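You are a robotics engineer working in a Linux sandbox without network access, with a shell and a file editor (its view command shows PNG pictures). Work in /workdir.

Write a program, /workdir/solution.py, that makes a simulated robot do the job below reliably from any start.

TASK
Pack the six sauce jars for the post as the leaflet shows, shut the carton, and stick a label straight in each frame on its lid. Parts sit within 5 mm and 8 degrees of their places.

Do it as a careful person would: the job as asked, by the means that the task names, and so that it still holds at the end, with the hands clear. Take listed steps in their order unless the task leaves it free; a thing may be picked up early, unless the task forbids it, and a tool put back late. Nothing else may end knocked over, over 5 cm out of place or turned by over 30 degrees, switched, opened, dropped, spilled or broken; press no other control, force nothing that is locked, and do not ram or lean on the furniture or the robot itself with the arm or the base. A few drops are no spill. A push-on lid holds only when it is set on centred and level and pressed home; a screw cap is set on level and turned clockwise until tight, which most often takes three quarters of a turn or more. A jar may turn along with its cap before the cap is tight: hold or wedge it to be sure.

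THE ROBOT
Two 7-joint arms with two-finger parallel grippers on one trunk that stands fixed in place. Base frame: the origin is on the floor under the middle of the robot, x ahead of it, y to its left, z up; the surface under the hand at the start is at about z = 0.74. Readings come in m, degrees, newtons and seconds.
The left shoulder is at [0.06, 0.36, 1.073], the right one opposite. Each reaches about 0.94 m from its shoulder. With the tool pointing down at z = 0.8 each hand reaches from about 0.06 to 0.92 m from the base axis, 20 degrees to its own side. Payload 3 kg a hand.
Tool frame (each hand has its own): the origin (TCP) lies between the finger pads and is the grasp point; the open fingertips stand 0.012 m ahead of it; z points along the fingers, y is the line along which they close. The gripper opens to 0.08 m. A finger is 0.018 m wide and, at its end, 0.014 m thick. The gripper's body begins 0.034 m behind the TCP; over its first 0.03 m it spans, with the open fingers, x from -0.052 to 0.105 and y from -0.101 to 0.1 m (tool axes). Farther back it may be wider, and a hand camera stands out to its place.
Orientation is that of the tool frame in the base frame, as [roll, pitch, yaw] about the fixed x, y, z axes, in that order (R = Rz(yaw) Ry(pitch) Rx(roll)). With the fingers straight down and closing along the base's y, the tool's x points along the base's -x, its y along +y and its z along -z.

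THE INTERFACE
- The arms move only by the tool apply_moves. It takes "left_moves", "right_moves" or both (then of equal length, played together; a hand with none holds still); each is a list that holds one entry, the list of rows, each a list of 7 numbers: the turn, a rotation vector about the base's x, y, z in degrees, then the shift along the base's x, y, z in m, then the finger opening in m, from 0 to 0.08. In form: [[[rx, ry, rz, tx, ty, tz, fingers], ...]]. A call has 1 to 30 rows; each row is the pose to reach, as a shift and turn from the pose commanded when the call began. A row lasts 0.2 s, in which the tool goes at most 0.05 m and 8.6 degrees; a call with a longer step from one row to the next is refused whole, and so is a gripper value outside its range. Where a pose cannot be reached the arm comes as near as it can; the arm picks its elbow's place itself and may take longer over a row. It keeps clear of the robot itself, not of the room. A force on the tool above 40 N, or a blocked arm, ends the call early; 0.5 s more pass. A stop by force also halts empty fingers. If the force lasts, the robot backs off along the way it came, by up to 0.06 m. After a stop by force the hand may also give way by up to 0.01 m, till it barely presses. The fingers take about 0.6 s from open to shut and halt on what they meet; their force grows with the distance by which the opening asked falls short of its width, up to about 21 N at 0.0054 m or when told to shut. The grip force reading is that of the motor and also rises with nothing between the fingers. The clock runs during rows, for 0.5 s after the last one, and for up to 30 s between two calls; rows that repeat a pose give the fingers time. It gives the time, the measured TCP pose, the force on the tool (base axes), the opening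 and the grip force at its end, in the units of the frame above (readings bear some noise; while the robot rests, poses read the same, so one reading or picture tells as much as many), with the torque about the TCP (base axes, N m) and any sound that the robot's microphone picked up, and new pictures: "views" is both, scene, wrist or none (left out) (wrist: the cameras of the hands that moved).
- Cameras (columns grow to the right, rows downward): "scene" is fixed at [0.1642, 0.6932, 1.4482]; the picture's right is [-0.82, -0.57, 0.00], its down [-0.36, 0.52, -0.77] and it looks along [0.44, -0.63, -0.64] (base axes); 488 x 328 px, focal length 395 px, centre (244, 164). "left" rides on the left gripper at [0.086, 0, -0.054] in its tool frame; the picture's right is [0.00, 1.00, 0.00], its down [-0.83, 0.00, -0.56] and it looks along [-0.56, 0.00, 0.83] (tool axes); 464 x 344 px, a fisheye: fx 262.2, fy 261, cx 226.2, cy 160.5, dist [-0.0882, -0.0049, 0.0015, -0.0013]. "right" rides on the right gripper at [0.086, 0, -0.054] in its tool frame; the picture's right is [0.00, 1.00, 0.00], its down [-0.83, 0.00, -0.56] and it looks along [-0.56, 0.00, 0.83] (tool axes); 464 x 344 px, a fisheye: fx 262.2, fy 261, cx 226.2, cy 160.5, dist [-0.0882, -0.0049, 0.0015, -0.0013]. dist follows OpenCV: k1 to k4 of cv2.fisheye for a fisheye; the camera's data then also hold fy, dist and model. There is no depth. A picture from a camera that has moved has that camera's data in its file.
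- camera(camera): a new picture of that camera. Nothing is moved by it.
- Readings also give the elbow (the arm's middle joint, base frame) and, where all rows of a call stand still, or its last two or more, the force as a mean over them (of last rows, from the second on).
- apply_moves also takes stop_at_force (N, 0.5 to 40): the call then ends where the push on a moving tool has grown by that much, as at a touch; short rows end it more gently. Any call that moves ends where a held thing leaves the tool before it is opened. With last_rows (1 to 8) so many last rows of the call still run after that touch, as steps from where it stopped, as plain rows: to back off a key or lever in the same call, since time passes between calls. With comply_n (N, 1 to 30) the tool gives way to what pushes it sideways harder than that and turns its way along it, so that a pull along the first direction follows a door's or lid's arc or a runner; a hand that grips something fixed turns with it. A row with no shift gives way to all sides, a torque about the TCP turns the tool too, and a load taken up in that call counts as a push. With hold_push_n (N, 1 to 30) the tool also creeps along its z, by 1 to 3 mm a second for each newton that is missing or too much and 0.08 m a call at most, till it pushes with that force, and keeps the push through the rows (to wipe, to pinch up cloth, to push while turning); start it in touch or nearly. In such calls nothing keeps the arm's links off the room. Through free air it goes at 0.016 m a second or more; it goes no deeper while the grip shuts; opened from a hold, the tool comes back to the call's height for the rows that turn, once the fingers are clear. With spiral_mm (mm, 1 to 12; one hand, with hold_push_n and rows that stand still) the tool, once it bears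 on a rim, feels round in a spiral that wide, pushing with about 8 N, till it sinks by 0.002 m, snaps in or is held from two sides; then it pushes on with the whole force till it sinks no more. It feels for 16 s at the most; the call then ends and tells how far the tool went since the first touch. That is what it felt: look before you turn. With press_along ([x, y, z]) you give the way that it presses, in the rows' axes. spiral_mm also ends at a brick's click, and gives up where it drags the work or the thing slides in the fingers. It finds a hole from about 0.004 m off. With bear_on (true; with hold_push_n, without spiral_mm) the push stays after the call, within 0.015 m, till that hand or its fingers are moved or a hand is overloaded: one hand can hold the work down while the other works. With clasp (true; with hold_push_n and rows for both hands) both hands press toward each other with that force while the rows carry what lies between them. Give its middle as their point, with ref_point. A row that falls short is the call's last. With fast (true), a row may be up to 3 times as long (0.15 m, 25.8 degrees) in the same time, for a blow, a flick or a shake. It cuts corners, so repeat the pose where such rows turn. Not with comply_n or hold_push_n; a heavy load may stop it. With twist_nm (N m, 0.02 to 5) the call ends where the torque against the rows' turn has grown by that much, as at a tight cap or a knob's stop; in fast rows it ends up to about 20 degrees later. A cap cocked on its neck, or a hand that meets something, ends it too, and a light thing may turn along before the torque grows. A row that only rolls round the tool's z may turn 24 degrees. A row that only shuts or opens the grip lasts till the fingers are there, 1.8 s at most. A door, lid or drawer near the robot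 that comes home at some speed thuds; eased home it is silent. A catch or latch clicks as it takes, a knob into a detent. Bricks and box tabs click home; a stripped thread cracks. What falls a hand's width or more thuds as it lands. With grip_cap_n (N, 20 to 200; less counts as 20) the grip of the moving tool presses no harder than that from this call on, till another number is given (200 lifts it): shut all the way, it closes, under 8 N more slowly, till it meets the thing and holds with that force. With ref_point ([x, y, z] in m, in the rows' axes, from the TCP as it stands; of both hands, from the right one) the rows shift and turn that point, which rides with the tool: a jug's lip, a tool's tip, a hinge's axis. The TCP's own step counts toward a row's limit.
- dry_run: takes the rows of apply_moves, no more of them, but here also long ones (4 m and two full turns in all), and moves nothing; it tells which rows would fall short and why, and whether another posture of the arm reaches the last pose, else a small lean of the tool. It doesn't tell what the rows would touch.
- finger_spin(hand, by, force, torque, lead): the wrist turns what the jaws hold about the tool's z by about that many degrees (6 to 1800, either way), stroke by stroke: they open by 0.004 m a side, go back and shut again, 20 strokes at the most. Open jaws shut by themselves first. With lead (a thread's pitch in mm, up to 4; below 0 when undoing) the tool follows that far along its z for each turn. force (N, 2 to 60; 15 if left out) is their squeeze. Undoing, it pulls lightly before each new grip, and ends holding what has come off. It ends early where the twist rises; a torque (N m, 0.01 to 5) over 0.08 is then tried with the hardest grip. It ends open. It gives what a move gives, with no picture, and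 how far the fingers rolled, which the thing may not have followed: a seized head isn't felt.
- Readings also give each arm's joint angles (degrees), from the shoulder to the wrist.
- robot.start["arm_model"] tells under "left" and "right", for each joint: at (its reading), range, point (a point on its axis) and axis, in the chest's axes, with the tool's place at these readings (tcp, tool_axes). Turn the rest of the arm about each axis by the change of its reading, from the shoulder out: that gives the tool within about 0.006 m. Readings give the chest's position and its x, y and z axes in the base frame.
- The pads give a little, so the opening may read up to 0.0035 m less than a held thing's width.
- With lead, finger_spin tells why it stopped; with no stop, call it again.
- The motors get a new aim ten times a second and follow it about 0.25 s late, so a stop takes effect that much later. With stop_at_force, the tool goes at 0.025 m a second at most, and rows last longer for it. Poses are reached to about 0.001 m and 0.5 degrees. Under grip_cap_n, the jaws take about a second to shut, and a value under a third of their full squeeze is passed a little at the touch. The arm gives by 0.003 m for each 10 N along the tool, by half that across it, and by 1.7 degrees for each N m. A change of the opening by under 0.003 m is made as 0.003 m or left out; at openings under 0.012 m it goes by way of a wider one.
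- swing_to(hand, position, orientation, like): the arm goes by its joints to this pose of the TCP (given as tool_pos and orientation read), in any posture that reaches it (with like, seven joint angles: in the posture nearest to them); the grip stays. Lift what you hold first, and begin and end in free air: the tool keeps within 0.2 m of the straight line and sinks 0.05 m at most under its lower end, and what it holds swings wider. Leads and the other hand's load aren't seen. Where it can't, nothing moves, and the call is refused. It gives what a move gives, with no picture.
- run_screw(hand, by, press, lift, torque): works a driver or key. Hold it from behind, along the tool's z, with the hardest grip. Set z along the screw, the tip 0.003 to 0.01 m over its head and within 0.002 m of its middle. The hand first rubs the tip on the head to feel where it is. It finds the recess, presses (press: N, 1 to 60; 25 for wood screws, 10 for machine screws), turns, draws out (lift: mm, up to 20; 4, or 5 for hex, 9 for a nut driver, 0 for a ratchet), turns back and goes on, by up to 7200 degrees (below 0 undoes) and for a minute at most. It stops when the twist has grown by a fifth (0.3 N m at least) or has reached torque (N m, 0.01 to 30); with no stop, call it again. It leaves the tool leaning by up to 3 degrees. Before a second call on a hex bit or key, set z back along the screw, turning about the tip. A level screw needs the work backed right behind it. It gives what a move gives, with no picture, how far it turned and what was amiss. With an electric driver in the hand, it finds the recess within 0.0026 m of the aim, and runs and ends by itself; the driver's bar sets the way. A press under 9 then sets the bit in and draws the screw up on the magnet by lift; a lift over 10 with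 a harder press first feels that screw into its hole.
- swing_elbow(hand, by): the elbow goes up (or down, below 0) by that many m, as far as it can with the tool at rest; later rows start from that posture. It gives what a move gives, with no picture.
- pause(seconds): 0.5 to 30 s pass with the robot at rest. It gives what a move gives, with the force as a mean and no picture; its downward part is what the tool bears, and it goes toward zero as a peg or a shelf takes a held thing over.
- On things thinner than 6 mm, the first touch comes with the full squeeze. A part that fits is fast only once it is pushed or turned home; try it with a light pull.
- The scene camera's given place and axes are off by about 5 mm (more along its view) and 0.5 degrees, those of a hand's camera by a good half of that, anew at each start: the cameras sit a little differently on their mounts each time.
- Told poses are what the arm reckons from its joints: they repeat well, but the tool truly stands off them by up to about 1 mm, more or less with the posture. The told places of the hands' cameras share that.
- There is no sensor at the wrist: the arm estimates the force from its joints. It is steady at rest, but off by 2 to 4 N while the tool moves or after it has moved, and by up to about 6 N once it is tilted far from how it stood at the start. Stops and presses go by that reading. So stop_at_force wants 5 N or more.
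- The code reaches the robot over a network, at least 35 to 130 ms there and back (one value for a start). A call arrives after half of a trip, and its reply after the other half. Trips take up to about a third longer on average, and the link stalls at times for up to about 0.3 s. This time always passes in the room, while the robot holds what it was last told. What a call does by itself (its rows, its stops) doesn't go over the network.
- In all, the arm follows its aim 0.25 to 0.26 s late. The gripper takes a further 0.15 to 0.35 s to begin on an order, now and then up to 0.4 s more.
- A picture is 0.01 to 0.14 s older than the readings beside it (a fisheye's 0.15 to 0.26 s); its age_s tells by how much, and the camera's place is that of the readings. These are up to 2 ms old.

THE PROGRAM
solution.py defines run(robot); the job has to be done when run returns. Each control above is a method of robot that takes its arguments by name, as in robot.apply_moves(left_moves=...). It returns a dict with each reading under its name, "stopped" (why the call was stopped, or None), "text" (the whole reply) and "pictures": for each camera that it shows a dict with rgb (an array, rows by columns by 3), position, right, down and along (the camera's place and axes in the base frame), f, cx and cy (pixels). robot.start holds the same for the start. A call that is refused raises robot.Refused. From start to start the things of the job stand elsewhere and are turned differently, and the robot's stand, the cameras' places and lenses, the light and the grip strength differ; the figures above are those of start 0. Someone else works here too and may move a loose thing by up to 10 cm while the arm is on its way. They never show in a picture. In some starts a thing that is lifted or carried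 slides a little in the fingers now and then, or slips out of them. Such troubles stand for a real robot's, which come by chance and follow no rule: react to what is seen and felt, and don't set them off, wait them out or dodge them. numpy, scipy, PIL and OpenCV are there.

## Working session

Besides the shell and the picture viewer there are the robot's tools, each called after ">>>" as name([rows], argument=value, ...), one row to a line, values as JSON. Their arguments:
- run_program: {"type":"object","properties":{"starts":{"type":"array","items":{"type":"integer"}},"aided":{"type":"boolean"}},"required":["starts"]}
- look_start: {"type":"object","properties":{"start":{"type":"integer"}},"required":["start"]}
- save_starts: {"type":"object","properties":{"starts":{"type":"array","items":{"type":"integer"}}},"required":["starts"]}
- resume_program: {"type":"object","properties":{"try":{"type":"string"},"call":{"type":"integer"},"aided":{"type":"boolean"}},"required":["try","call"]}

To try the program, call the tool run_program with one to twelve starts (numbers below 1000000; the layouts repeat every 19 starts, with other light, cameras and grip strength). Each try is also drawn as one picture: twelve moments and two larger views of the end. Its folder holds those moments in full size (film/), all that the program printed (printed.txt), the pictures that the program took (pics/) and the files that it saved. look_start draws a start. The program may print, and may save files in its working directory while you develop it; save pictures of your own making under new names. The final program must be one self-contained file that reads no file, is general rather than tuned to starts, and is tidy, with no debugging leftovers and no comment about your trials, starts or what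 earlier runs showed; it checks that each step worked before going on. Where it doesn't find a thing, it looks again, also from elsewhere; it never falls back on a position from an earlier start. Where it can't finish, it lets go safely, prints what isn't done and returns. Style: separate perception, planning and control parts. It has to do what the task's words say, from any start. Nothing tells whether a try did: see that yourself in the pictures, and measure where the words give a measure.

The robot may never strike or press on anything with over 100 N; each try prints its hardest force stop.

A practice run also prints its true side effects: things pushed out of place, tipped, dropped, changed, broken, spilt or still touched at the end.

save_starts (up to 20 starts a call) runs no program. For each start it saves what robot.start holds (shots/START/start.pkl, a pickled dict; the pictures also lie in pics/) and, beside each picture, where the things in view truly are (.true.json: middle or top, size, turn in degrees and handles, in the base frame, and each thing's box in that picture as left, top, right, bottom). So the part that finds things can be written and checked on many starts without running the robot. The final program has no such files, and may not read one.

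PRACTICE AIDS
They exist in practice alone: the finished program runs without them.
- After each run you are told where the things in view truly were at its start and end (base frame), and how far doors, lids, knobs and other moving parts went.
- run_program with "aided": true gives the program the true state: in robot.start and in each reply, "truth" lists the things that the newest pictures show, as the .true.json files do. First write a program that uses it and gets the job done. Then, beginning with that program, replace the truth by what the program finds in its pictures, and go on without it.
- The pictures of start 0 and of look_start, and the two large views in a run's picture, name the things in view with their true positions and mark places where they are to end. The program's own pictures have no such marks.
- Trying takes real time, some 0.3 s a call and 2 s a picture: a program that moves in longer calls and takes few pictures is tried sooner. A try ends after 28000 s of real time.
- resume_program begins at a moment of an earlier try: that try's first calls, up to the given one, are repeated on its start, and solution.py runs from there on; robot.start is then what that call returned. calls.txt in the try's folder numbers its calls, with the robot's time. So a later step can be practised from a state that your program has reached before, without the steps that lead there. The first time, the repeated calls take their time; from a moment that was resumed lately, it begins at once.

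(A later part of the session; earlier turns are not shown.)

```bash
cd /workdir; cat dev/p5_job.py
```

```text
# ---------------------------------------------------------------------------
# Control 2: both arms, getting about the bench and looking at it
# ---------------------------------------------------------------------------

TRIES = 6
LOOK_HEIGHT = BENCH + 0.125


class Hands:
    """One arm is busy at a time. The other one rests, or watches it with its camera."""

    def __init__(self, robot, bench):
        self.arms, self.bench = {side: Arm(robot, side) for side in SIDES}, bench
        self.busy, self.idle = self.arms.values()
        self.watching = False

    @property
    def loaded(self):
        """The arm that holds something, or None."""
        return next((arm for arm in self.arms.values() if arm.load is not None), None)

    def travel(self, arm, goal, opening=WIDE_OPEN):
        """Go by a clear way; empty fingers take the given opening."""
        other = self.arms[OTHER_SIDE[arm.side]]
        if other.rests and crowds_other_arm(arm.side, goal):
            other.move(raised(rest_pose(other.side), 0.36))
        if arm.rests:
            arm.move(rest_pose(arm.side))
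        opening = opening if arm.load is None else None
        obstacles = Obstacles(self.bench.besides(arm.load))
        route = plan_route(arm.side, arm.aim, goal, arm.columns(opening), obstacles)
        arm.move(*route, pace=CRUISE if arm.load is None else CARRY, opening=opening)

    def use(self, side):
        """The arm on this side, once the other one is out of its way."""
        if side != self.busy.side:
            self.busy, self.idle = self.idle, self.busy
        self.watching = False
        if not self.idle.rests:
            self.travel(self.idle, rest_pose(self.idle.side))
        return self.busy

    def set_down(self, pose, tool):
        """Let the held thing go at a pose, which it has with the tool at the given one, and rise."""
        arm = self.use(self.loaded.side)
        thing = arm.load
        self.travel(arm, raised(tool, 0.05))
        arm.move(raised(tool, 0.015), raised(tool, -0.001), pace=SLOW, guard=7)
        arm.let_go(min(arm.opening + 0.018, WIDE_OPEN))
        thing.pose = pose
        arm.move(raised(arm.aim, 0.07), pace=RISE)

    def put_back(self):
        self.set_down(self.loaded.source, self.loaded.taken_at)

    def back_off(self, arm):
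        """Rise clear with what is still held, or with open fingers."""
        for _ in range(2):
            with contextlib.suppress(Setback):
                if arm.load is not None and not arm.holds():
                    self.bench.note_fall(arm.load, arm.source)
                    arm.unload()
                if arm.load is None and arm.opening < 0.05:
                    arm.set_fingers(arm.opening + 0.014)
                arm.move(raised(arm.pose, max(LOOK_HEIGHT - arm.pose[2, 3], 0.01)), pace=SLOW)
                return

    @contextlib.contextmanager
    def recovering(self):
        """A setback ends the block, and leaves the hands ready for another try."""
        try:
            yield
        except Setback as setback:
            print(f"Setback: {setback}.")
            for arm in self.busy, self.idle:
                self.back_off(arm)

    def withdraw(self):
        """Put back whatever is still held, and take both hands clear."""
        for _ in range(TRIES):
            with self.recovering():
                if self.loaded:
                    self.put_back()
                self.use(self.busy.side)
                self.use(self.idle.side)
                return

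    def views(self):
        return [self.busy.look()] + ([self.idle.watch(self.busy)] if self.watching else [])

    def view_of(self, place, distance, swing):
        """A list with one picture of a place, or with none if the busy arm cannot get there."""
        arm = self.use(self.busy.side)
        pose = plan_viewpoint(arm.side, place, distance, swing, Obstacles(self.bench.besides(arm.load)))
        if pose is None:
            return []
        self.travel(arm, pose)
        return [arm.look()]

    def sweep(self):
        """Pictures of the whole bench, as far as empty hands can take them."""
        views = []
        for side in (side for side in SIDES if self.arms[side].load is None):
            arm = self.use(side)
            for pose in sweep_poses(side):
                self.travel(arm, pose)
                views.append(arm.look())
        return views

    def post_watcher(self):
        """Bring the idle hand's camera to where it sees the busy hand's load over the parcel."""
        hand = hand_as_thing(self.busy.pose, self.busy.opening)
        pose = plan_watch(self.idle.side, hand, self.busy.load, self.bench.parcel, self.bench.things)
        if pose is not None:
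            self.watching = True
            with contextlib.suppress(Setback):      # a view from short of that pose will do
                self.travel(self.idle, pose)

    def take_stock(self):
        """Find all things of the job, with closer looks at doubtful ones."""
        views = self.sweep()
        for _ in range(3):
            doubtful = self.bench.take_stock(views)
            if not doubtful:
                break
            for thing in doubtful[:3]:
                self.use(min(SIDES, key=lambda side: abs(np.linalg.norm(thing.place - SHOULDERS[side]) - 0.55)))
                views += self.view_of(thing.place, 0.28, 0)

    def calibrate(self, side):
        """Learn how a hand's camera sits, from pictures of the foam pad taken from three sides."""
        pad, mount = self.bench.one(PAD), self.arms[side].mount
        for _ in range(TRIES):
            with self.recovering():
                self.use(side)
                views = [view for swing in (-70, 0, 70) for view in self.view_of(pad.place, 0.22, swing)]
                before = pad.pose, mount.pose
                fit([pad], views, others=self.bench.things, reaches=WIDE_FIT, mounts=[mount])
                if pad.support > 0.85:
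                    return
                pad.pose, mount.pose = before
                self.locate(pad)
        raise Unfinished(f"the {side} camera could not be calibrated")

    def locate(self, thing):
        """Find a thing from where the busy arm is, else from elsewhere. Returns the picture if the first one did."""
        bench, view, views = self.bench, self.busy.look(), []
        if bench.confirm(thing, [view]) or bench.search(thing, [view], 0.15):
            return view
        for swing in (0, -60, 60):
            fresh = self.view_of(thing.place, 0.30, swing)
            if fresh and (bench.confirm(thing, fresh) or bench.search(thing, fresh, 0.22)):
                return None
            views += fresh
        if (views and bench.search(thing, views, 0.15, perched=True)) or bench.search(thing, self.sweep(), 1.0):
            return None
        raise Unfinished(f"the {thing.shape.name} cannot be found")

    def locate_parcel(self):
        """Find the parcel under the held thing; returns the pictures that show it."""
        parcel, views = self.bench.parcel, self.views()
        if self.bench.confirm(parcel, views) or self.bench.search(parcel, views, 0.15):
            return views
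        self.use(self.idle.side)
        self.locate(parcel)
        raise Setback(f"the {parcel.shape.name} was hidden or has been moved")


# ---------------------------------------------------------------------------
# Control 3: bringing parts to their seats
# ---------------------------------------------------------------------------

class Packer:
    def __init__(self, hands):
        self.hands, self.bench = hands, hands.bench
        self.chosen, self.failed = None, []     # the latest transfer, and those that went wrong for this seat

    def plan(self, part, goal):
        return plan_transfer(part, goal, self.bench.besides(part), self.hands.busy.side, self.failed)

    def next_part(self, shape, goal):
        """The loose part that lies in or on the parcel, else the nearest one that a hand can bring to the goal."""
        def distance(part):
            return flat_distance(part.pose, self.bench.parcel.pose)

        parts = sorted(self.bench.loose(shape), key=distance)
        return next((part for part in parts if distance(part) < 0.11 or self.plan(part, goal)), parts[0])

    def approach(self, part, goal):
        """Bring a hand over a part, for a grasp that also suits its goal; returns the grasp and a picture."""
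        view = None
        for _ in range(TRIES):
            self.chosen = plan = self.plan(part, goal)
            if plan is None:
                break
            arm, tool = self.hands.use(plan.side), part.pose @ turn(Z, plan.turn) @ plan.grasp
            above = raised(tool, max(LOOK_HEIGHT - tool[2, 3], 0.06))
            if view is not None and flat_distance(arm.pose, above) < 0.02 and (arm.pose[:3, 0] @ above[:3, 0]) > 0.8:
                part.pose = part.pose @ turn(Z, plan.turn)
                arm.move(above, raised(tool, 0.032), pace=CARRY)
                return plan.grasp, view
            self.hands.travel(arm, above, HANDLING[part.shape].approach)
            view = self.hands.locate(part)
            for moved in self.bench.review([view], part.place) if view else []:
                with contextlib.suppress(Unfinished):
                    self.hands.locate(moved)
        raise Setback(f"the {part.shape.name} is not where the hand can take it")

    def pick(self, part, goal):
        """Take a part and lift it a little."""
        tool_in_part, view = self.approach(part, goal)
        arm, way = self.hands.busy, HANDLING[part.shape]
        before, views = part.pose, [arm.look()]
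        if not self.bench.confirm(part, views) or flat_distance(before, part.pose) > 4 * MM:
            raise Setback(f"the {part.shape.name} is no longer under the hand")
        self.bench.confirm(part, views + [view])
        tool = part.pose @ tool_in_part
        if not arm.move(raised(tool, 0.030), tool, pace=SLOW, guard=7):
            raise Setback(f"the fingers met something at the {part.shape.name}")
        arm.set_fingers(way.squeeze)
        if not arm.take(part, inverse(tool_in_part), way.width):
            raise Setback(f"the fingers did not get hold of the {part.shape.name}")
        arm.move(raised(arm.aim, 0.02), pace=SLOW)

    def best_turn(self, goal):
        """The turn that the held part best has at a goal."""
        arm = self.hands.busy
        way = HANDLING[arm.load.shape]
        cost, angle = best_turn(arm.side, raised(goal, way.drop), inverse(arm.grip), way.turns, way.release,
                                Obstacles(self.bench.besides(arm.load)))
        if not np.isfinite(cost):
            raise Setback(f"the hand cannot bring the {arm.load.shape.name} to its place")
        return turn(Z, angle)

    def fetch(self, part, goal):
        """Take a part in a grasp that suits its goal. A fallen or distant one is first stood on a free spot."""
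        if self.plan(part, goal) is None:
            spot = plan_stopover(part, goal, self.bench.besides(part), self.bench.spots, self.hands.busy.side)
            if spot is None:
                raise Unfinished(f"no hand can bring the {part.shape.name} to its place")
            self.pick(part, spot)
            spot = spot @ self.best_turn(spot)
            self.hands.set_down(spot, spot @ inverse(self.hands.busy.grip))
        self.pick(part, goal)

    def carry(self, seat, watched):
        """Bring the held part high over its seat; returns its turn there."""
        arm = self.hands.use(self.hands.loaded.side)
        turned = self.best_turn(seat.pose)
        tops = [apply(thing.pose, thing.shape.tops)[:, 2].max() for thing in self.bench.packed]
        over = raised(seat.pose @ turned, max([*tops, BENCH + 0.064]) + 0.016 - seat.pose[2, 3])
        self.hands.travel(arm, over @ inverse(arm.grip))
        if watched:
            self.hands.post_watcher()
        return turned

    def aim(self, seat, watched):
        """Bring the held part right over the mouth of its seat, by pictures that show both; returns its turn."""
        turned, arm = self.carry(seat, watched), self.hands.busy
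        part, way = arm.load, HANDLING[arm.load.shape]
        for attempt in range(8):
            views = self.hands.locate_parcel()
            if not self.bench.fit_held(part, seat.base, views, arm.pose, arm.pinch):
                raise Setback(f"the {part.shape.name} cannot be seen over its place")
            arm.grip = inverse(arm.pose) @ part.pose
            over = raised(seat.pose @ turned, way.mouth + 0.006)
            aside, high, lean = misfit(part.shape, part.pose, over)
            if aside < way.play * (1 + attempt / 4) and high < 4 * MM and lean < 2:
                return turned
            if aside > 15 * MM:
                turned = self.carry(seat, watched)
            elif not arm.move(*(raised(over, up) @ inverse(arm.grip) for up in (max(high, 0) / 2, 0)), pace=SLOW, guard=7):
                break
        raise Setback(f"the {part.shape.name} cannot be lined up with its place")

    def insert(self, seat, watched):
        """Lower the held part till it is home, let go and rise."""
        turned, arm = self.aim(seat, watched), self.hands.busy
        part, way = arm.load, HANDLING[arm.load.shape]
        path = [seat.pose @ step @ turned @ inverse(arm.grip) for step in way_in(part.shape)]
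        arm.move(*path, pace=CREEP, guard=way.push)
        if 2.5 * MM < arm.pose[2, 3] - path[-1][2, 3] < way.snug:
            arm.move(path[-1], pace=CREEP, guard=2 * way.push)
        short = arm.pose[2, 3] - path[-1][2, 3]
        if short > 5 * MM:
            arm.move(raised(arm.pose, way.mouth + 0.012 - short), pace=SLOW)
            raise Setback(f"the {part.shape.name} does not go in")
        arm.let_go(way.release)
        arm.move(raised(arm.aim, 0.06), pace=RISE)

    def sits(self, part, seat):
        """Whether a part that left the fingers sits in its seat; in doubt, it is looked at from the sides too."""
        if flat_distance(part.pose, seat.pose) > 0.03:
            return False
        turned = turn(Z, 180 * (part.pose[:3, 0] @ seat.pose[:3, 0] < 0))
        views = self.hands.views()
        for swing in (None, -50, 50):
            if swing is not None:
                views += self.hands.view_of(seat.pose[:3, 3] + 0.04 * Z, 0.22, swing)
            part.pose = seat.pose @ turned
            seen = self.bench.fit_seated(part, seat.base, views)
            aside, high, lean = misfit(part.shape, part.pose, seat.pose @ turned)
            if seen and aside < 4 * MM and high < 4 * MM and lean < 6:
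                part.pose = upright(*part.place[:2], seat.pose[2, 3], yaw_of(part.pose))
                return True
        return False

    def pack_one(self, shape, seats):
        """Put a part in the first of the free seats; returns the seat in which it is then seen."""
        hands, self.failed = self.hands, []
        for attempt in range(TRIES):
            if attempt > 1 and self.chosen:
                self.failed.append(self.chosen)
            with hands.recovering():
                if hands.loaded and attempt % 3 == 2:
                    hands.put_back()
                if not hands.loaded:
                    part = self.next_part(shape, seats[0].pose)
                    self.fetch(part, seats[0].pose)
                self.insert(seats[0], HANDLING[shape].watched or attempt > 0)
            with hands.recovering():
                if not hands.loaded:
                    seat = min(seats, key=lambda seat: flat_distance(seat.pose, part.pose))
                    if self.sits(part, seat):
                        self.bench.mark_packed(part)
                        return seat
                    hands.locate(part)
        raise Unfinished(f"the {shape.name} could not be put in its place")

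    def pack(self, shape, seats):
        while seats:
            filled = self.pack_one(shape, seats)
            seats = [seat for seat in seats if seat is not filled]


# ---------------------------------------------------------------------------
# Control 4: sticking labels
# ---------------------------------------------------------------------------

PINCHED_LABEL = 0.0002, 0.002       # the range of the opening's reading while a label is held


class Labeller:
    def __init__(self, hands):
        self.hands, self.bench = hands, hands.bench

    def approach(self, label, frame):
        """Bring a hand over the label's tab; returns the moves that it is to make."""
        others = [thing for thing in self.bench.things if thing.shape not in (FEEDER, ADDRESS, FRAGILE)]
        for _ in range(TRIES):
            moves = plan_label(label, frame.pose, others)
            if moves is None:
                raise Unfinished(f"no hand can reach the {label.shape.name}")
            arm, before = self.hands.use(moves.side), label.pose
            self.hands.travel(arm, label.pose @ moves.under_tab(0, moves.JAW, 14, 50), moves.JAW * MM)
            if self.hands.locate(label) and flat_distance(before, label.pose) < 6 * MM:
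                return moves
        raise Setback(f"the {label.shape.name} does not stay in one place")

    def pinch_tab(self, label, moves):
        """Bend the tab up with the lower finger and shut the fingers on it; returns whether they hold it."""
        arm, bend = self.hands.busy, moves.slope - 10

        def under(*how):
            return label.pose @ moves.under_tab(*how)

        if not arm.move(*(under(0, moves.JAW, back, up) for back, up in ((14, 45), (14, 0), (2, 0))), pace=SLOW, guard=7):
            return False
        arm.move(*(under(angle, moves.JAW) for angle in np.arange(10, bend + 1, 5)), pace=(0.003, 2))
        for gap in np.linspace(moves.JAW, 0, 8)[1:]:
            arm.set_fingers(gap * MM, under(moves.slope - 10 * gap / moves.JAW, gap))
        arm.set_fingers(0.0)
        return arm.take(label, moves.grip, PINCHED_LABEL)

    def peel(self, label, frame):
        """Take a label off the feeder; returns the moves for laying it."""
        moves = self.approach(label, frame)
        arm, start = self.hands.busy, label.pose
        if not self.pinch_tab(label, moves):
            arm.set_fingers(max(arm.asked, 0.014))
            arm.move(shift(*(-0.025 * start[:3, 1])) @ arm.aim, pace=SLOW)
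            raise Setback(f"the fingers did not get hold of the {label.shape.name}")
        arm.move(*(start @ moves.peeled(angle) for angle in np.arange(10, moves.slope + 1, 5)),
                 start @ moves.peeled(moves.slope, 30), pace=PEEL)
        return moves.for_laying()

    def aim(self, frame, moves):
        """Bring the held label over its frame; returns the change of the tool's poses that makes up for any slide."""
        arm = self.hands.use(self.hands.loaded.side)
        label, before = arm.load, frame.pose
        self.hands.travel(arm, frame.pose @ moves.hanging())
        self.hands.post_watcher()
        views = self.hands.locate_parcel()
        if flat_distance(before, frame.pose) > 15 * MM:
            raise Setback("the parcel has been moved")
        self.bench.fit_held(label, frame.base, views, arm.pose, arm.pinch, (0, -4, -8, 4, 8))
        arm.grip = inverse(arm.pose) @ label.pose
        return arm.pinch @ inverse(arm.grip)

    def lay(self, frame, moves):
        """Set the label's far end down and roll the rest onto the lid, up to the tab."""
        slide, arm = self.aim(frame, moves), self.hands.busy
        arm.move(frame.pose @ moves.peeled(moves.slope, 16) @ slide, pace=CARRY)
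        arm.move(*(frame.pose @ moves.peeled(angle) @ slide for angle in np.arange(moves.slope, 14, -7)), pace=PEEL)
        arm.move(frame.pose @ moves.laid(slide) @ slide, pace=(0.001, 1), guard=7)

    def let_go(self, frame, moves):
        """The tab sticks to the lower finger. The upper one holds the label down while that one pulls free."""
        arm = self.hands.busy
        label, pressed = arm.load, inverse(frame.pose) @ arm.pose
        rocked = frame.pose @ moves.rocked(pressed, arm.grip)
        arm.unload()
        arm.move(arm.aim)
        for gap in (8, moves.PARTED):
            arm.set_fingers(gap * MM, frame.pose @ moves.parted(pressed, gap))
        arm.move(rocked, raised(rocked, -6 * MM), pace=CREEP, guard=7)
        arm.move(raised(arm.aim, -1.5 * MM), pace=CREEP)
        for _ in range(5):
            arm.set_fingers(arm.asked + 4 * MM, arm.aim @ moves.opened_by(4))
        arm.move(raised(arm.pose, 0.09), pace=RISE)
        arm.set_fingers(0.0)
        if arm.take(label, arm.pinch, PINCHED_LABEL):
            raise Setback(f"the {label.shape.name} stuck to the fingers")

    def press_on(self, label, frame, moves):
        """Press each third of a laid label down with the fingertips; returns whether it is then seen in its frame."""
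        hands, arm = self.hands, self.hands.arms[moves.side]
        if arm is not hands.busy:
            hands.travel(hands.use(moves.side), frame.pose @ moves.dab(0, 90), 0.0)
        hands.locate_parcel()
        for third in (1, 0, -1):
            arm.move(*(frame.pose @ moves.dab(third, height) for height in (40, 6)), pace=CARRY, opening=0.0)
            arm.move(frame.pose @ moves.dab(third, -6), pace=CREEP, guard=10)
            arm.move(frame.pose @ moves.dab(third, 40), pace=RISE)
        arm.move(frame.pose @ moves.dab(0, 60), pace=CARRY)
        views = hands.locate_parcel()
        label.pose = frame.pose
        seen = self.bench.confirm(label, views)
        error = inverse(frame.pose) @ label.pose
        return seen and np.linalg.norm(error[:2, 3]) < 5 * MM and abs(yaw_of(error)) < 8

    def stick(self, shape, frame):
        """Returns whether the label is seen straight in its frame."""
        hands, label = self.hands, self.bench.one(shape)
        for _ in range(TRIES):
            with hands.recovering():
                if not hands.loaded:
                    moves = self.peel(label, frame)
                self.lay(frame, moves)
                self.let_go(frame, moves)
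            if not hands.loaded and flat_distance(label.pose, frame.pose) < 0.04:
                break
        else:
            raise Unfinished(f"the {shape.name} could not be brought to its frame")
        straight = False
        for _ in range(2):
            with hands.recovering():
                straight = straight or self.press_on(label, frame, moves)
        self.bench.mark_packed(label)
        return straight


# ---------------------------------------------------------------------------
# The job
# ---------------------------------------------------------------------------

def leaflet_steps(hands, flaws):
    """Does the job; yields the name of each step before it begins."""
    bench, packer, labeller = hands.bench, Packer(hands), Labeller(hands)
    yield "finding the things"
    hands.take_stock()
    for side in reversed(SIDES):
        hands.calibrate(side)
    for step, shape, offsets in (("the foam pad", PAD, [PAD_SEAT]), ("the long divider", LONG, [LONG_SEAT]),
                                 ("the short dividers", SHORT, SHORT_SEATS), ("the net sleeves", SLEEVE, CELL_SEATS)):
        yield step
        packer.pack(shape, [Seat(bench.parcel, offset) for offset in offsets])
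    yield "the jars"
    packer.pack(JAR, [Seat(thing, np.eye(4)) for thing in bench.packed if thing.shape is SLEEVE])
    yield "the lid"
    packer.pack(LID, [Seat(bench.parcel, LID_SEAT)])
    for shape, offset in LABEL_FRAMES:
        yield f"the {shape.name}"
        if not labeller.stick(shape, Seat(bench.parcel, offset)):
            flaws.append(f"the {shape.name} is not seen straight in its frame")


def run(robot):
    hands, step, flaws = Hands(robot, Bench()), None, []
    try:
        for step in leaflet_steps(hands, flaws):
            print(f"Step: {step}.")
    except (Setback, Unfinished) as trouble:
        flaws.append(f"{step} and what follows, as {trouble}")
    hands.withdraw()
    print(f"Not done: {'; '.join(flaws)}." if flaws else "The parcel is packed, shut and labelled.")
```

```bash
cd /workdir; cat dev/p0_geom.py dev/p2b_bench.py dev/p4_control.py
```

```text
import contextlib
import copy
import itertools
from dataclasses import dataclass

import cv2
import numpy as np
from scipy import ndimage
from scipy.spatial.transform import Rotation

# ---------------------------------------------------------------------------
# Geometry: poses are 4 x 4 matrices, lengths are in m, angles in degrees
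# ---------------------------------------------------------------------------

MM = 0.001
X, Y, Z = np.eye(3)
DOWN = np.diag([-1.0, 1.0, -1.0, 1.0])      # fingers down, hand camera looking ahead


def shift(x=0.0, y=0.0, z=0.0):
    pose = np.eye(4)
    pose[:3, 3] = x, y, z
    return pose


def turn(axis, degrees):
    pose = np.eye(4)
    pose[:3, :3] = Rotation.from_rotvec(np.asarray(axis) * degrees, degrees=True).as_matrix()
    return pose


def upright(x, y, z, yaw=0.0):
    return shift(x, y, z) @ turn(Z, yaw)


def raised(pose, height):
    return shift(z=height) @ pose


def inverse(pose):
    out = np.eye(4)
    out[:3, :3] = pose[:3, :3].T
    out[:3, 3] = -pose[:3, :3].T @ pose[:3, 3]
    return out


def apply(pose, points):
    return np.asarray(points) @ pose[:3, :3].T + pose[:3, 3]


def nudged(pose, twist):
    """The pose after a small shift and turn (radians), both in its own axes."""
    step = shift(*twist[:3])
    step[:3, :3] = Rotation.from_rotvec(twist[3:]).as_matrix()
    return pose @ step


def twist_of(pose):
    return np.r_[pose[:3, 3], Rotation.from_matrix(pose[:3, :3]).as_rotvec()]


def yaw_of(pose):
    return np.degrees(np.arctan2(pose[1, 0] - pose[0, 1], pose[0, 0] + pose[1, 1]))


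def lean_of(pose):
    return np.degrees(np.arccos(np.clip(pose[2, 2], -1, 1)))


def wrap(degrees, period=360.0):
    return (degrees + period / 2) % period - period / 2


def unit(vectors):
    return vectors / np.maximum(np.linalg.norm(vectors, axis=-1, keepdims=True), 1e-12)


def flat_distance(a, b):
    return float(np.linalg.norm(a[:2, 3] - b[:2, 3]))



# ---------------------------------------------------------------------------
# Perception 3: what stands where
# ---------------------------------------------------------------------------

class Setback(Exception):
    """A step went wrong in a way that another try may mend."""


class Unfinished(Exception):
    """The job cannot be finished."""


SURE = 0.55             # share of a thing's marks that must lie on edges for it to count as seen
SURE_IN_HAND = 0.4      # less will do for a thing that the fingers feel
FEW_MARKS = 12
WIDE_FIT = (12, 8, 5, 3, 2, 1.5, 1.5)
PINCHED, ASKEW = spread(3, 0.4, 3, 0.3, 3, 0.4), spread(30, 30, 8, 10, 10, 20)
PERCHES = BENCH + np.array([47, 66, 84]) * MM       # heights at which a falling thing may be caught by others
FOOTPRINTS = {LID: (110, 80), CARTON: (110, 80), SLEEVE: (25, 25), JAR: (25, 25), LONG: (92, 12), SHORT: (61, 12)}


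def is_seen(thing):
    return thing.support >= (SURE_IN_HAND if thing.held else SURE) and thing.marks_seen >= FEW_MARKS


def facing_away(pose):
    """Of a pose and its half turn, the one whose y axis points away from the robot or to its right."""
    return pose if abs(wrap(yaw_of(pose) + 110)) < 90 else pose @ turn(Z, 180)


def hand_as_thing(tool, opening):
    """A hand that blocks the other camera's sight."""
    shape = Shape("hand", 360)
    shape.boxes = hand_blocks(opening) + [(np.array([80, 0, -70]) * MM, np.array([30, 20, 32]) * MM)]
    return Thing(shape, tool)


class Bench:
    """The things in their last seen poses. A packed thing keeps its pose in the parcel's frame."""

    CENSUS = (LID, 1), (CARTON, 1), (PAD, 1), (RACK, 1), (FEEDER, 1), (LEAFLET, 1), (SLEEVE, 6), (JAR, 6)

    def __init__(self):
        self.things, self.packed = [], {}
        self.parcel = None      # the carton, and its lid once it is shut
        self.spots = []         # where parts stood, and may stand again

    def one(self, shape):
        return next(thing for thing in self.things if thing.shape is shape)

    def loose(self, shape):
        return [thing for thing in self.things if thing.shape is shape and thing not in self.packed]

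    def besides(self, *excluded):
        return [thing for thing in self.things if thing not in excluded]

    def mark_packed(self, thing):
        if thing.shape is LID:
            self.things, self.packed, self.parcel = self.besides(self.parcel, *self.packed), {}, thing
        else:
            self.packed[thing] = inverse(self.parcel.pose) @ thing.pose

    def _accept(self, thing, before):
        """Keep a newly fitted pose if the pictures bear it out; returns whether they do."""
        if not is_seen(thing):
            thing.pose = before
        elif thing in self.packed:
            self.mark_packed(thing)
        for part, offset in self.packed.items():
            part.pose = self.parcel.pose @ offset
        return is_seen(thing)

    def note_fall(self, thing, source):
        """Guess where a thing that slipped came to rest: back at its source, or on the bench below it."""
        near = flat_distance(thing.pose, source) < 0.03
        thing.pose = source if near else upright(*thing.place[:2], BENCH, yaw_of(thing.pose))

    def taken(self, place, seeker=None):
        """Whether a place lies within a thing that is already known."""
        for thing in self.besides(seeker, *(self.packed if seeker is self.parcel else ())):
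            local = apply(inverse(thing.pose), place)
            if (np.abs(local[:2]) < np.array(FOOTPRINTS.get(thing.shape, 0)) * MM).all():
                if local[2] < thing.shape.tops[:, 2].max() - 10 * MM:
                    return True
        return False

    def _best_matches(self, survey, shape, pattern, z, count, seeker=None, freedom=ON_BENCH):
        """Things of a shape where a pattern of hues fits best, ranked by hues and edges together."""
        found = [(score, pose) for score, pose in survey.candidates(pattern, z, count + 30)
                 if not self.taken(pose[:3, 3], seeker)][:count + 2]
        ranked = []
        for score, pose in found:
            guesses = [Thing(shape, pose @ guess) for guess in pattern.guesses]
            for thing in guesses:
                fit([thing], survey.views, in_own_axes(freedom, thing.pose), self.besides(seeker))
            best = max(guesses, key=lambda thing: thing.support)
            ranked.append((score + 0.5 * best.support, best))
        return [thing for _, thing in sorted(ranked, key=lambda pair: -pair[0])[:count]]

    def take_stock(self, views):
        """Find everything in pictures of the whole bench; returns the things that remain doubtful."""
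        self.things = []
        survey = Survey(views, *BENCH_AREA)
        for shape, count in self.CENSUS:
            if shape is LEAFLET:
                self.things.append(Thing(shape, survey.candidates(shape, BENCH, 1, np.arange(-150.0, -29, 3))[0][1]))
            else:
                self.things += self._best_matches(survey, shape, shape, BENCH, count)
            if shape is PAD:
                fit(self.things, views, mounts=list({view.mount: None for view in views}))
                survey = Survey(views, *BENCH_AREA)
        doubtful = [thing for thing in self.things if thing.shape is not LEAFLET and not is_seen(thing)]
        self.parcel = self.one(CARTON)
        for thing in self.parcel, self.one(LID):
            thing.pose = facing_away(thing.pose)
        self.spots = [thing.pose for thing in self.things if thing.shape in (PAD, SLEEVE, JAR)]
        for holder, slots in (RACK, RACK_SLOTS), (FEEDER, FEEDER_SPOTS):
            self.things += [Thing(shape, self.one(holder).pose @ shift(*np.array(offset) * MM))
                            for shape, offset in slots]
        return doubtful

    def confirm(self, thing, views):
        """Refine a thing's pose; if the pictures do not bear it out, leave it as it was."""
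        before = thing.pose
        guesses = [shift(x * MM, y * MM) @ before for x, y in itertools.product((0, -4, 4, -8, 8), repeat=2)]
        fit_from(guesses, [thing], views, in_own_axes(ON_BENCH, before), self.things)
        return self._accept(thing, before)

    def search(self, thing, views, radius, perched=False):
        """Look for a thing, upright or fallen, within a radius of its last place; its front stays on the same side."""
        shape, before, middle = thing.shape, thing.pose, thing.place[:2]
        survey = Survey(views, np.maximum(middle - radius, BENCH_AREA[0]), np.minimum(middle + radius, BENCH_AREA[1]))
        levels, freedom = (PERCHES, ASKEW) if perched else ([thing.level], ON_BENCH)
        matches = [match for pattern in (shape, shape.fallen) if pattern for z in levels
                   for match in self._best_matches(survey, shape, pattern, z, 1, thing, freedom)
                   if is_seen(match) and not self.taken(match.place, thing)]
        if not matches:
            return False
        match = max(matches, key=lambda match: match.support)
        flipped = shape.period == 180 and match.pose[:3, 0] @ before[:3, 0] < 0
        thing.pose, thing.support, thing.marks_seen = match.pose @ turn(Z, 180 * flipped), match.support, match.marks_seen
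        return self._accept(thing, before)

    def fit_pair(self, thing, base, views, guesses, freedom):
        """Fit a thing together with what it goes into; returns whether the thing is seen."""
        before = thing.pose, base.pose
        fit_from(guesses, [thing, base], views, [freedom, spread(3, 3, 0, 0, 0, 2)], self.things)
        self._accept(base, before[1])
        return self._accept(thing, before[0])

    def fit_held(self, thing, base, views, tool, pinch, slides=(0, 3, 6, 9)):
        """A held thing can only slide and swing between the finger pads, from the pose in which it was pinched."""
        x, _, z, _, swing, _ = twist_of(inverse(tool) @ thing.pose @ inverse(pinch))
        guesses = [tool @ shift(x + along * MM, 0, z + out * MM) @ turn(Y, np.degrees(swing) + more) @ pinch
                   for out, along, more in itertools.product(slides, (0, -4, 4), (0, -3, 3, -7, 7, -12, 12))]
        return self.fit_pair(thing, base, views, guesses, in_own_axes(PINCHED, pinch))

    def fit_seated(self, thing, base, views):
        """A thing that was let go at its seat may stand higher there, or be caught by one end."""
        half, heights = thing.shape.tops[:, 0].max(), (0, 4, 9, 15, 22, 32)
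        guesses = [thing.pose @ shift(z=(left + right) / 2 * MM) @ turn(Y, np.degrees((left - right) * MM / 2 / half))
                   for left, right in itertools.product(heights, heights)]
        return self.fit_pair(thing, base, views, guesses, spread(2, 2, 1.5, 1.5, 1.5, 1.5))

    def review(self, views, place):
        """Refine the loose things round a place; returns those that are gone from the pictures."""
        missing = []
        for thing in self.besides(*self.packed):
            if thing.shape in (CARTON, LID, PAD, SLEEVE, JAR) and 0 < np.linalg.norm(thing.place - place) < 0.2:
                if not self.confirm(thing, views) and thing.marks_seen > 40 and thing.support < 0.3:
                    missing.append(thing)
        return missing


# ---------------------------------------------------------------------------
# Control 1: one arm with its fingers and its camera
# ---------------------------------------------------------------------------

CRUISE, CARRY = (0.04, 8), (0.025, 6)       # paces, in m and degrees a row
RISE, SLOW, PEEL, CREEP = (0.008, 2), (0.005, 2), (0.004, 2), (0.002, 1)


class Arm:
    ROWS = 30

    def __init__(self, robot, side):
        self.robot, self.side, self.mount = robot, side, Correction(MOUNT_SPREAD)
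        self._read(robot.start)
        self.aim, self.asked = self.pose, self.opening      # what was last commanded
        self.load = self.grip = None                        # the held thing and its pose in the tool frame
        self.width = self.pinch = None                      # how wide it reads; its pose in the tool frame at first
        self.source = self.taken_at = None                  # its pose and the tool's when it was taken

    def _read(self, reply):
        self.pose = shift(*reply[self.side + "_tool_pos"])
        self.pose[:3, :3] = Rotation.from_euler("xyz", reply[self.side + "_orientation"], degrees=True).as_matrix()
        self.opening, self.squeeze = reply[self.side + "_opening"], reply[self.side + "_gripper_force"]
        self.stopped = reply["stopped"] or ""

    @property
    def rests(self):
        """Whether the hand is at its place of rest, or lifted above it."""
        offset = self.aim - rest_pose(self.side)
        return np.abs(offset[:2]).max() < 0.02 and offset[2, 3] > -0.02

    def _play(self, poses, openings, **options):
        """One call. Rows count from the commanded pose, which is tracked here."""
        rows = [[*Rotation.from_matrix(pose[:3, :3] @ self.aim[:3, :3].T).as_rotvec(degrees=True),
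                 *(pose[:3, 3] - self.aim[:3, 3]), opening] for pose, opening in zip(poses, openings)]
        try:
            reply = self.robot.apply_moves(**{self.side + "_moves": [np.array(rows).tolist()]}, **options)
        except self.robot.Refused as refusal:
            raise Setback(f"a move was refused ({refusal})") from refusal
        self._read(reply)
        self.asked = openings[-1]
        fell_short = "out of reach" in reply["text"]
        lag = twist_of(inverse(poses[-1]) @ self.pose)
        self.aim = self.pose if self.stopped or fell_short else nudged(poses[-1], 0.3 * lag)
        if self.load is not None:
            self.load.pose, self.load.look = self.pose @ self.grip, self.load.shape.squeezed(self.opening)
        if fell_short and np.linalg.norm(lag[:3]) > 3 * MM:
            raise Setback("a pose was out of reach")

    def move(self, *goals, pace=CRUISE, opening=None, guard=None):
        """Go through the goals. With a guard (N), stop at a touch and return False."""
        opening = self.asked if opening is None else opening
        path, last = [], self.aim
        for goal in goals:
            if np.abs(goal - last).max() > 1e-4:
                path += steps_between(self.side, last, goal, *pace) + [goal] * (pace in (CRUISE, CARRY))
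            last = goal
        path += [last] * (1 if pace in (CRUISE, CARRY) else 2)
        while path:
            part = path[:self.ROWS]
            self._play(part, [opening] * len(part), **({"stop_at_force": guard} if guard else {}))
            done = len(part)
            if self.load is not None and not self.holds():
                raise Setback(f"the {self.load.shape.name} slipped out of the fingers")
            if "left the tool" in self.stopped:         # also said when a soft thing merely settles
                done = 1 + int(np.argmin([np.abs(pose - self.pose).max() for pose in part]))
                path[done:done + 1] = steps_between(self.side, self.aim, path[min(done, len(path) - 1)], *pace)
            elif self.stopped and guard:
                return False
            elif self.stopped:
                raise Setback("the hand met something on its way")
            path = path[done:]
        return True

    def set_fingers(self, opening, pose=None):
        """Open or shut, and meanwhile go to a pose that lies close by."""
        goal = self.aim if pose is None else pose
        for _ in range(2):
            poses = [self.aim, goal] + [goal] * (pose is not None)
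            self._play(poses, [opening] * len(poses))
            if not self.stopped:
                return

    def take(self, thing, grip, width):
        """Note what the shut fingers should now hold; returns whether they do."""
        self.width = width
        if self.holds():
            self.load, self.grip, self.pinch = thing, grip, grip
            self.source, self.taken_at = thing.pose, self.aim
        return self.load is not None

    def holds(self):
        return self.width[0] <= self.opening <= self.width[1] and self.squeeze > 0.5

    def unload(self):
        self.load.look, self.load = self.load.shape, None

    def let_go(self, opening):
        self.unload()
        self.set_fingers(opening)

    def columns(self, opening=None):
        load = None if self.load is None else (self.load.shape, self.grip)
        return hand_columns(max(self.opening, opening or 0.0), load)

    def look(self):
        picture = self.robot.camera(camera=self.side)["pictures"][self.side]
        return View(picture, self.pose, self.opening, self.mount)

    def watch(self, worker):
        """A picture of what the other arm is doing."""
        view = self.look()
        view.stance.freedom, view.in_the_way = OTHER_ARM_SPREAD, [hand_as_thing(worker.pose, worker.opening)]
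        return view
```

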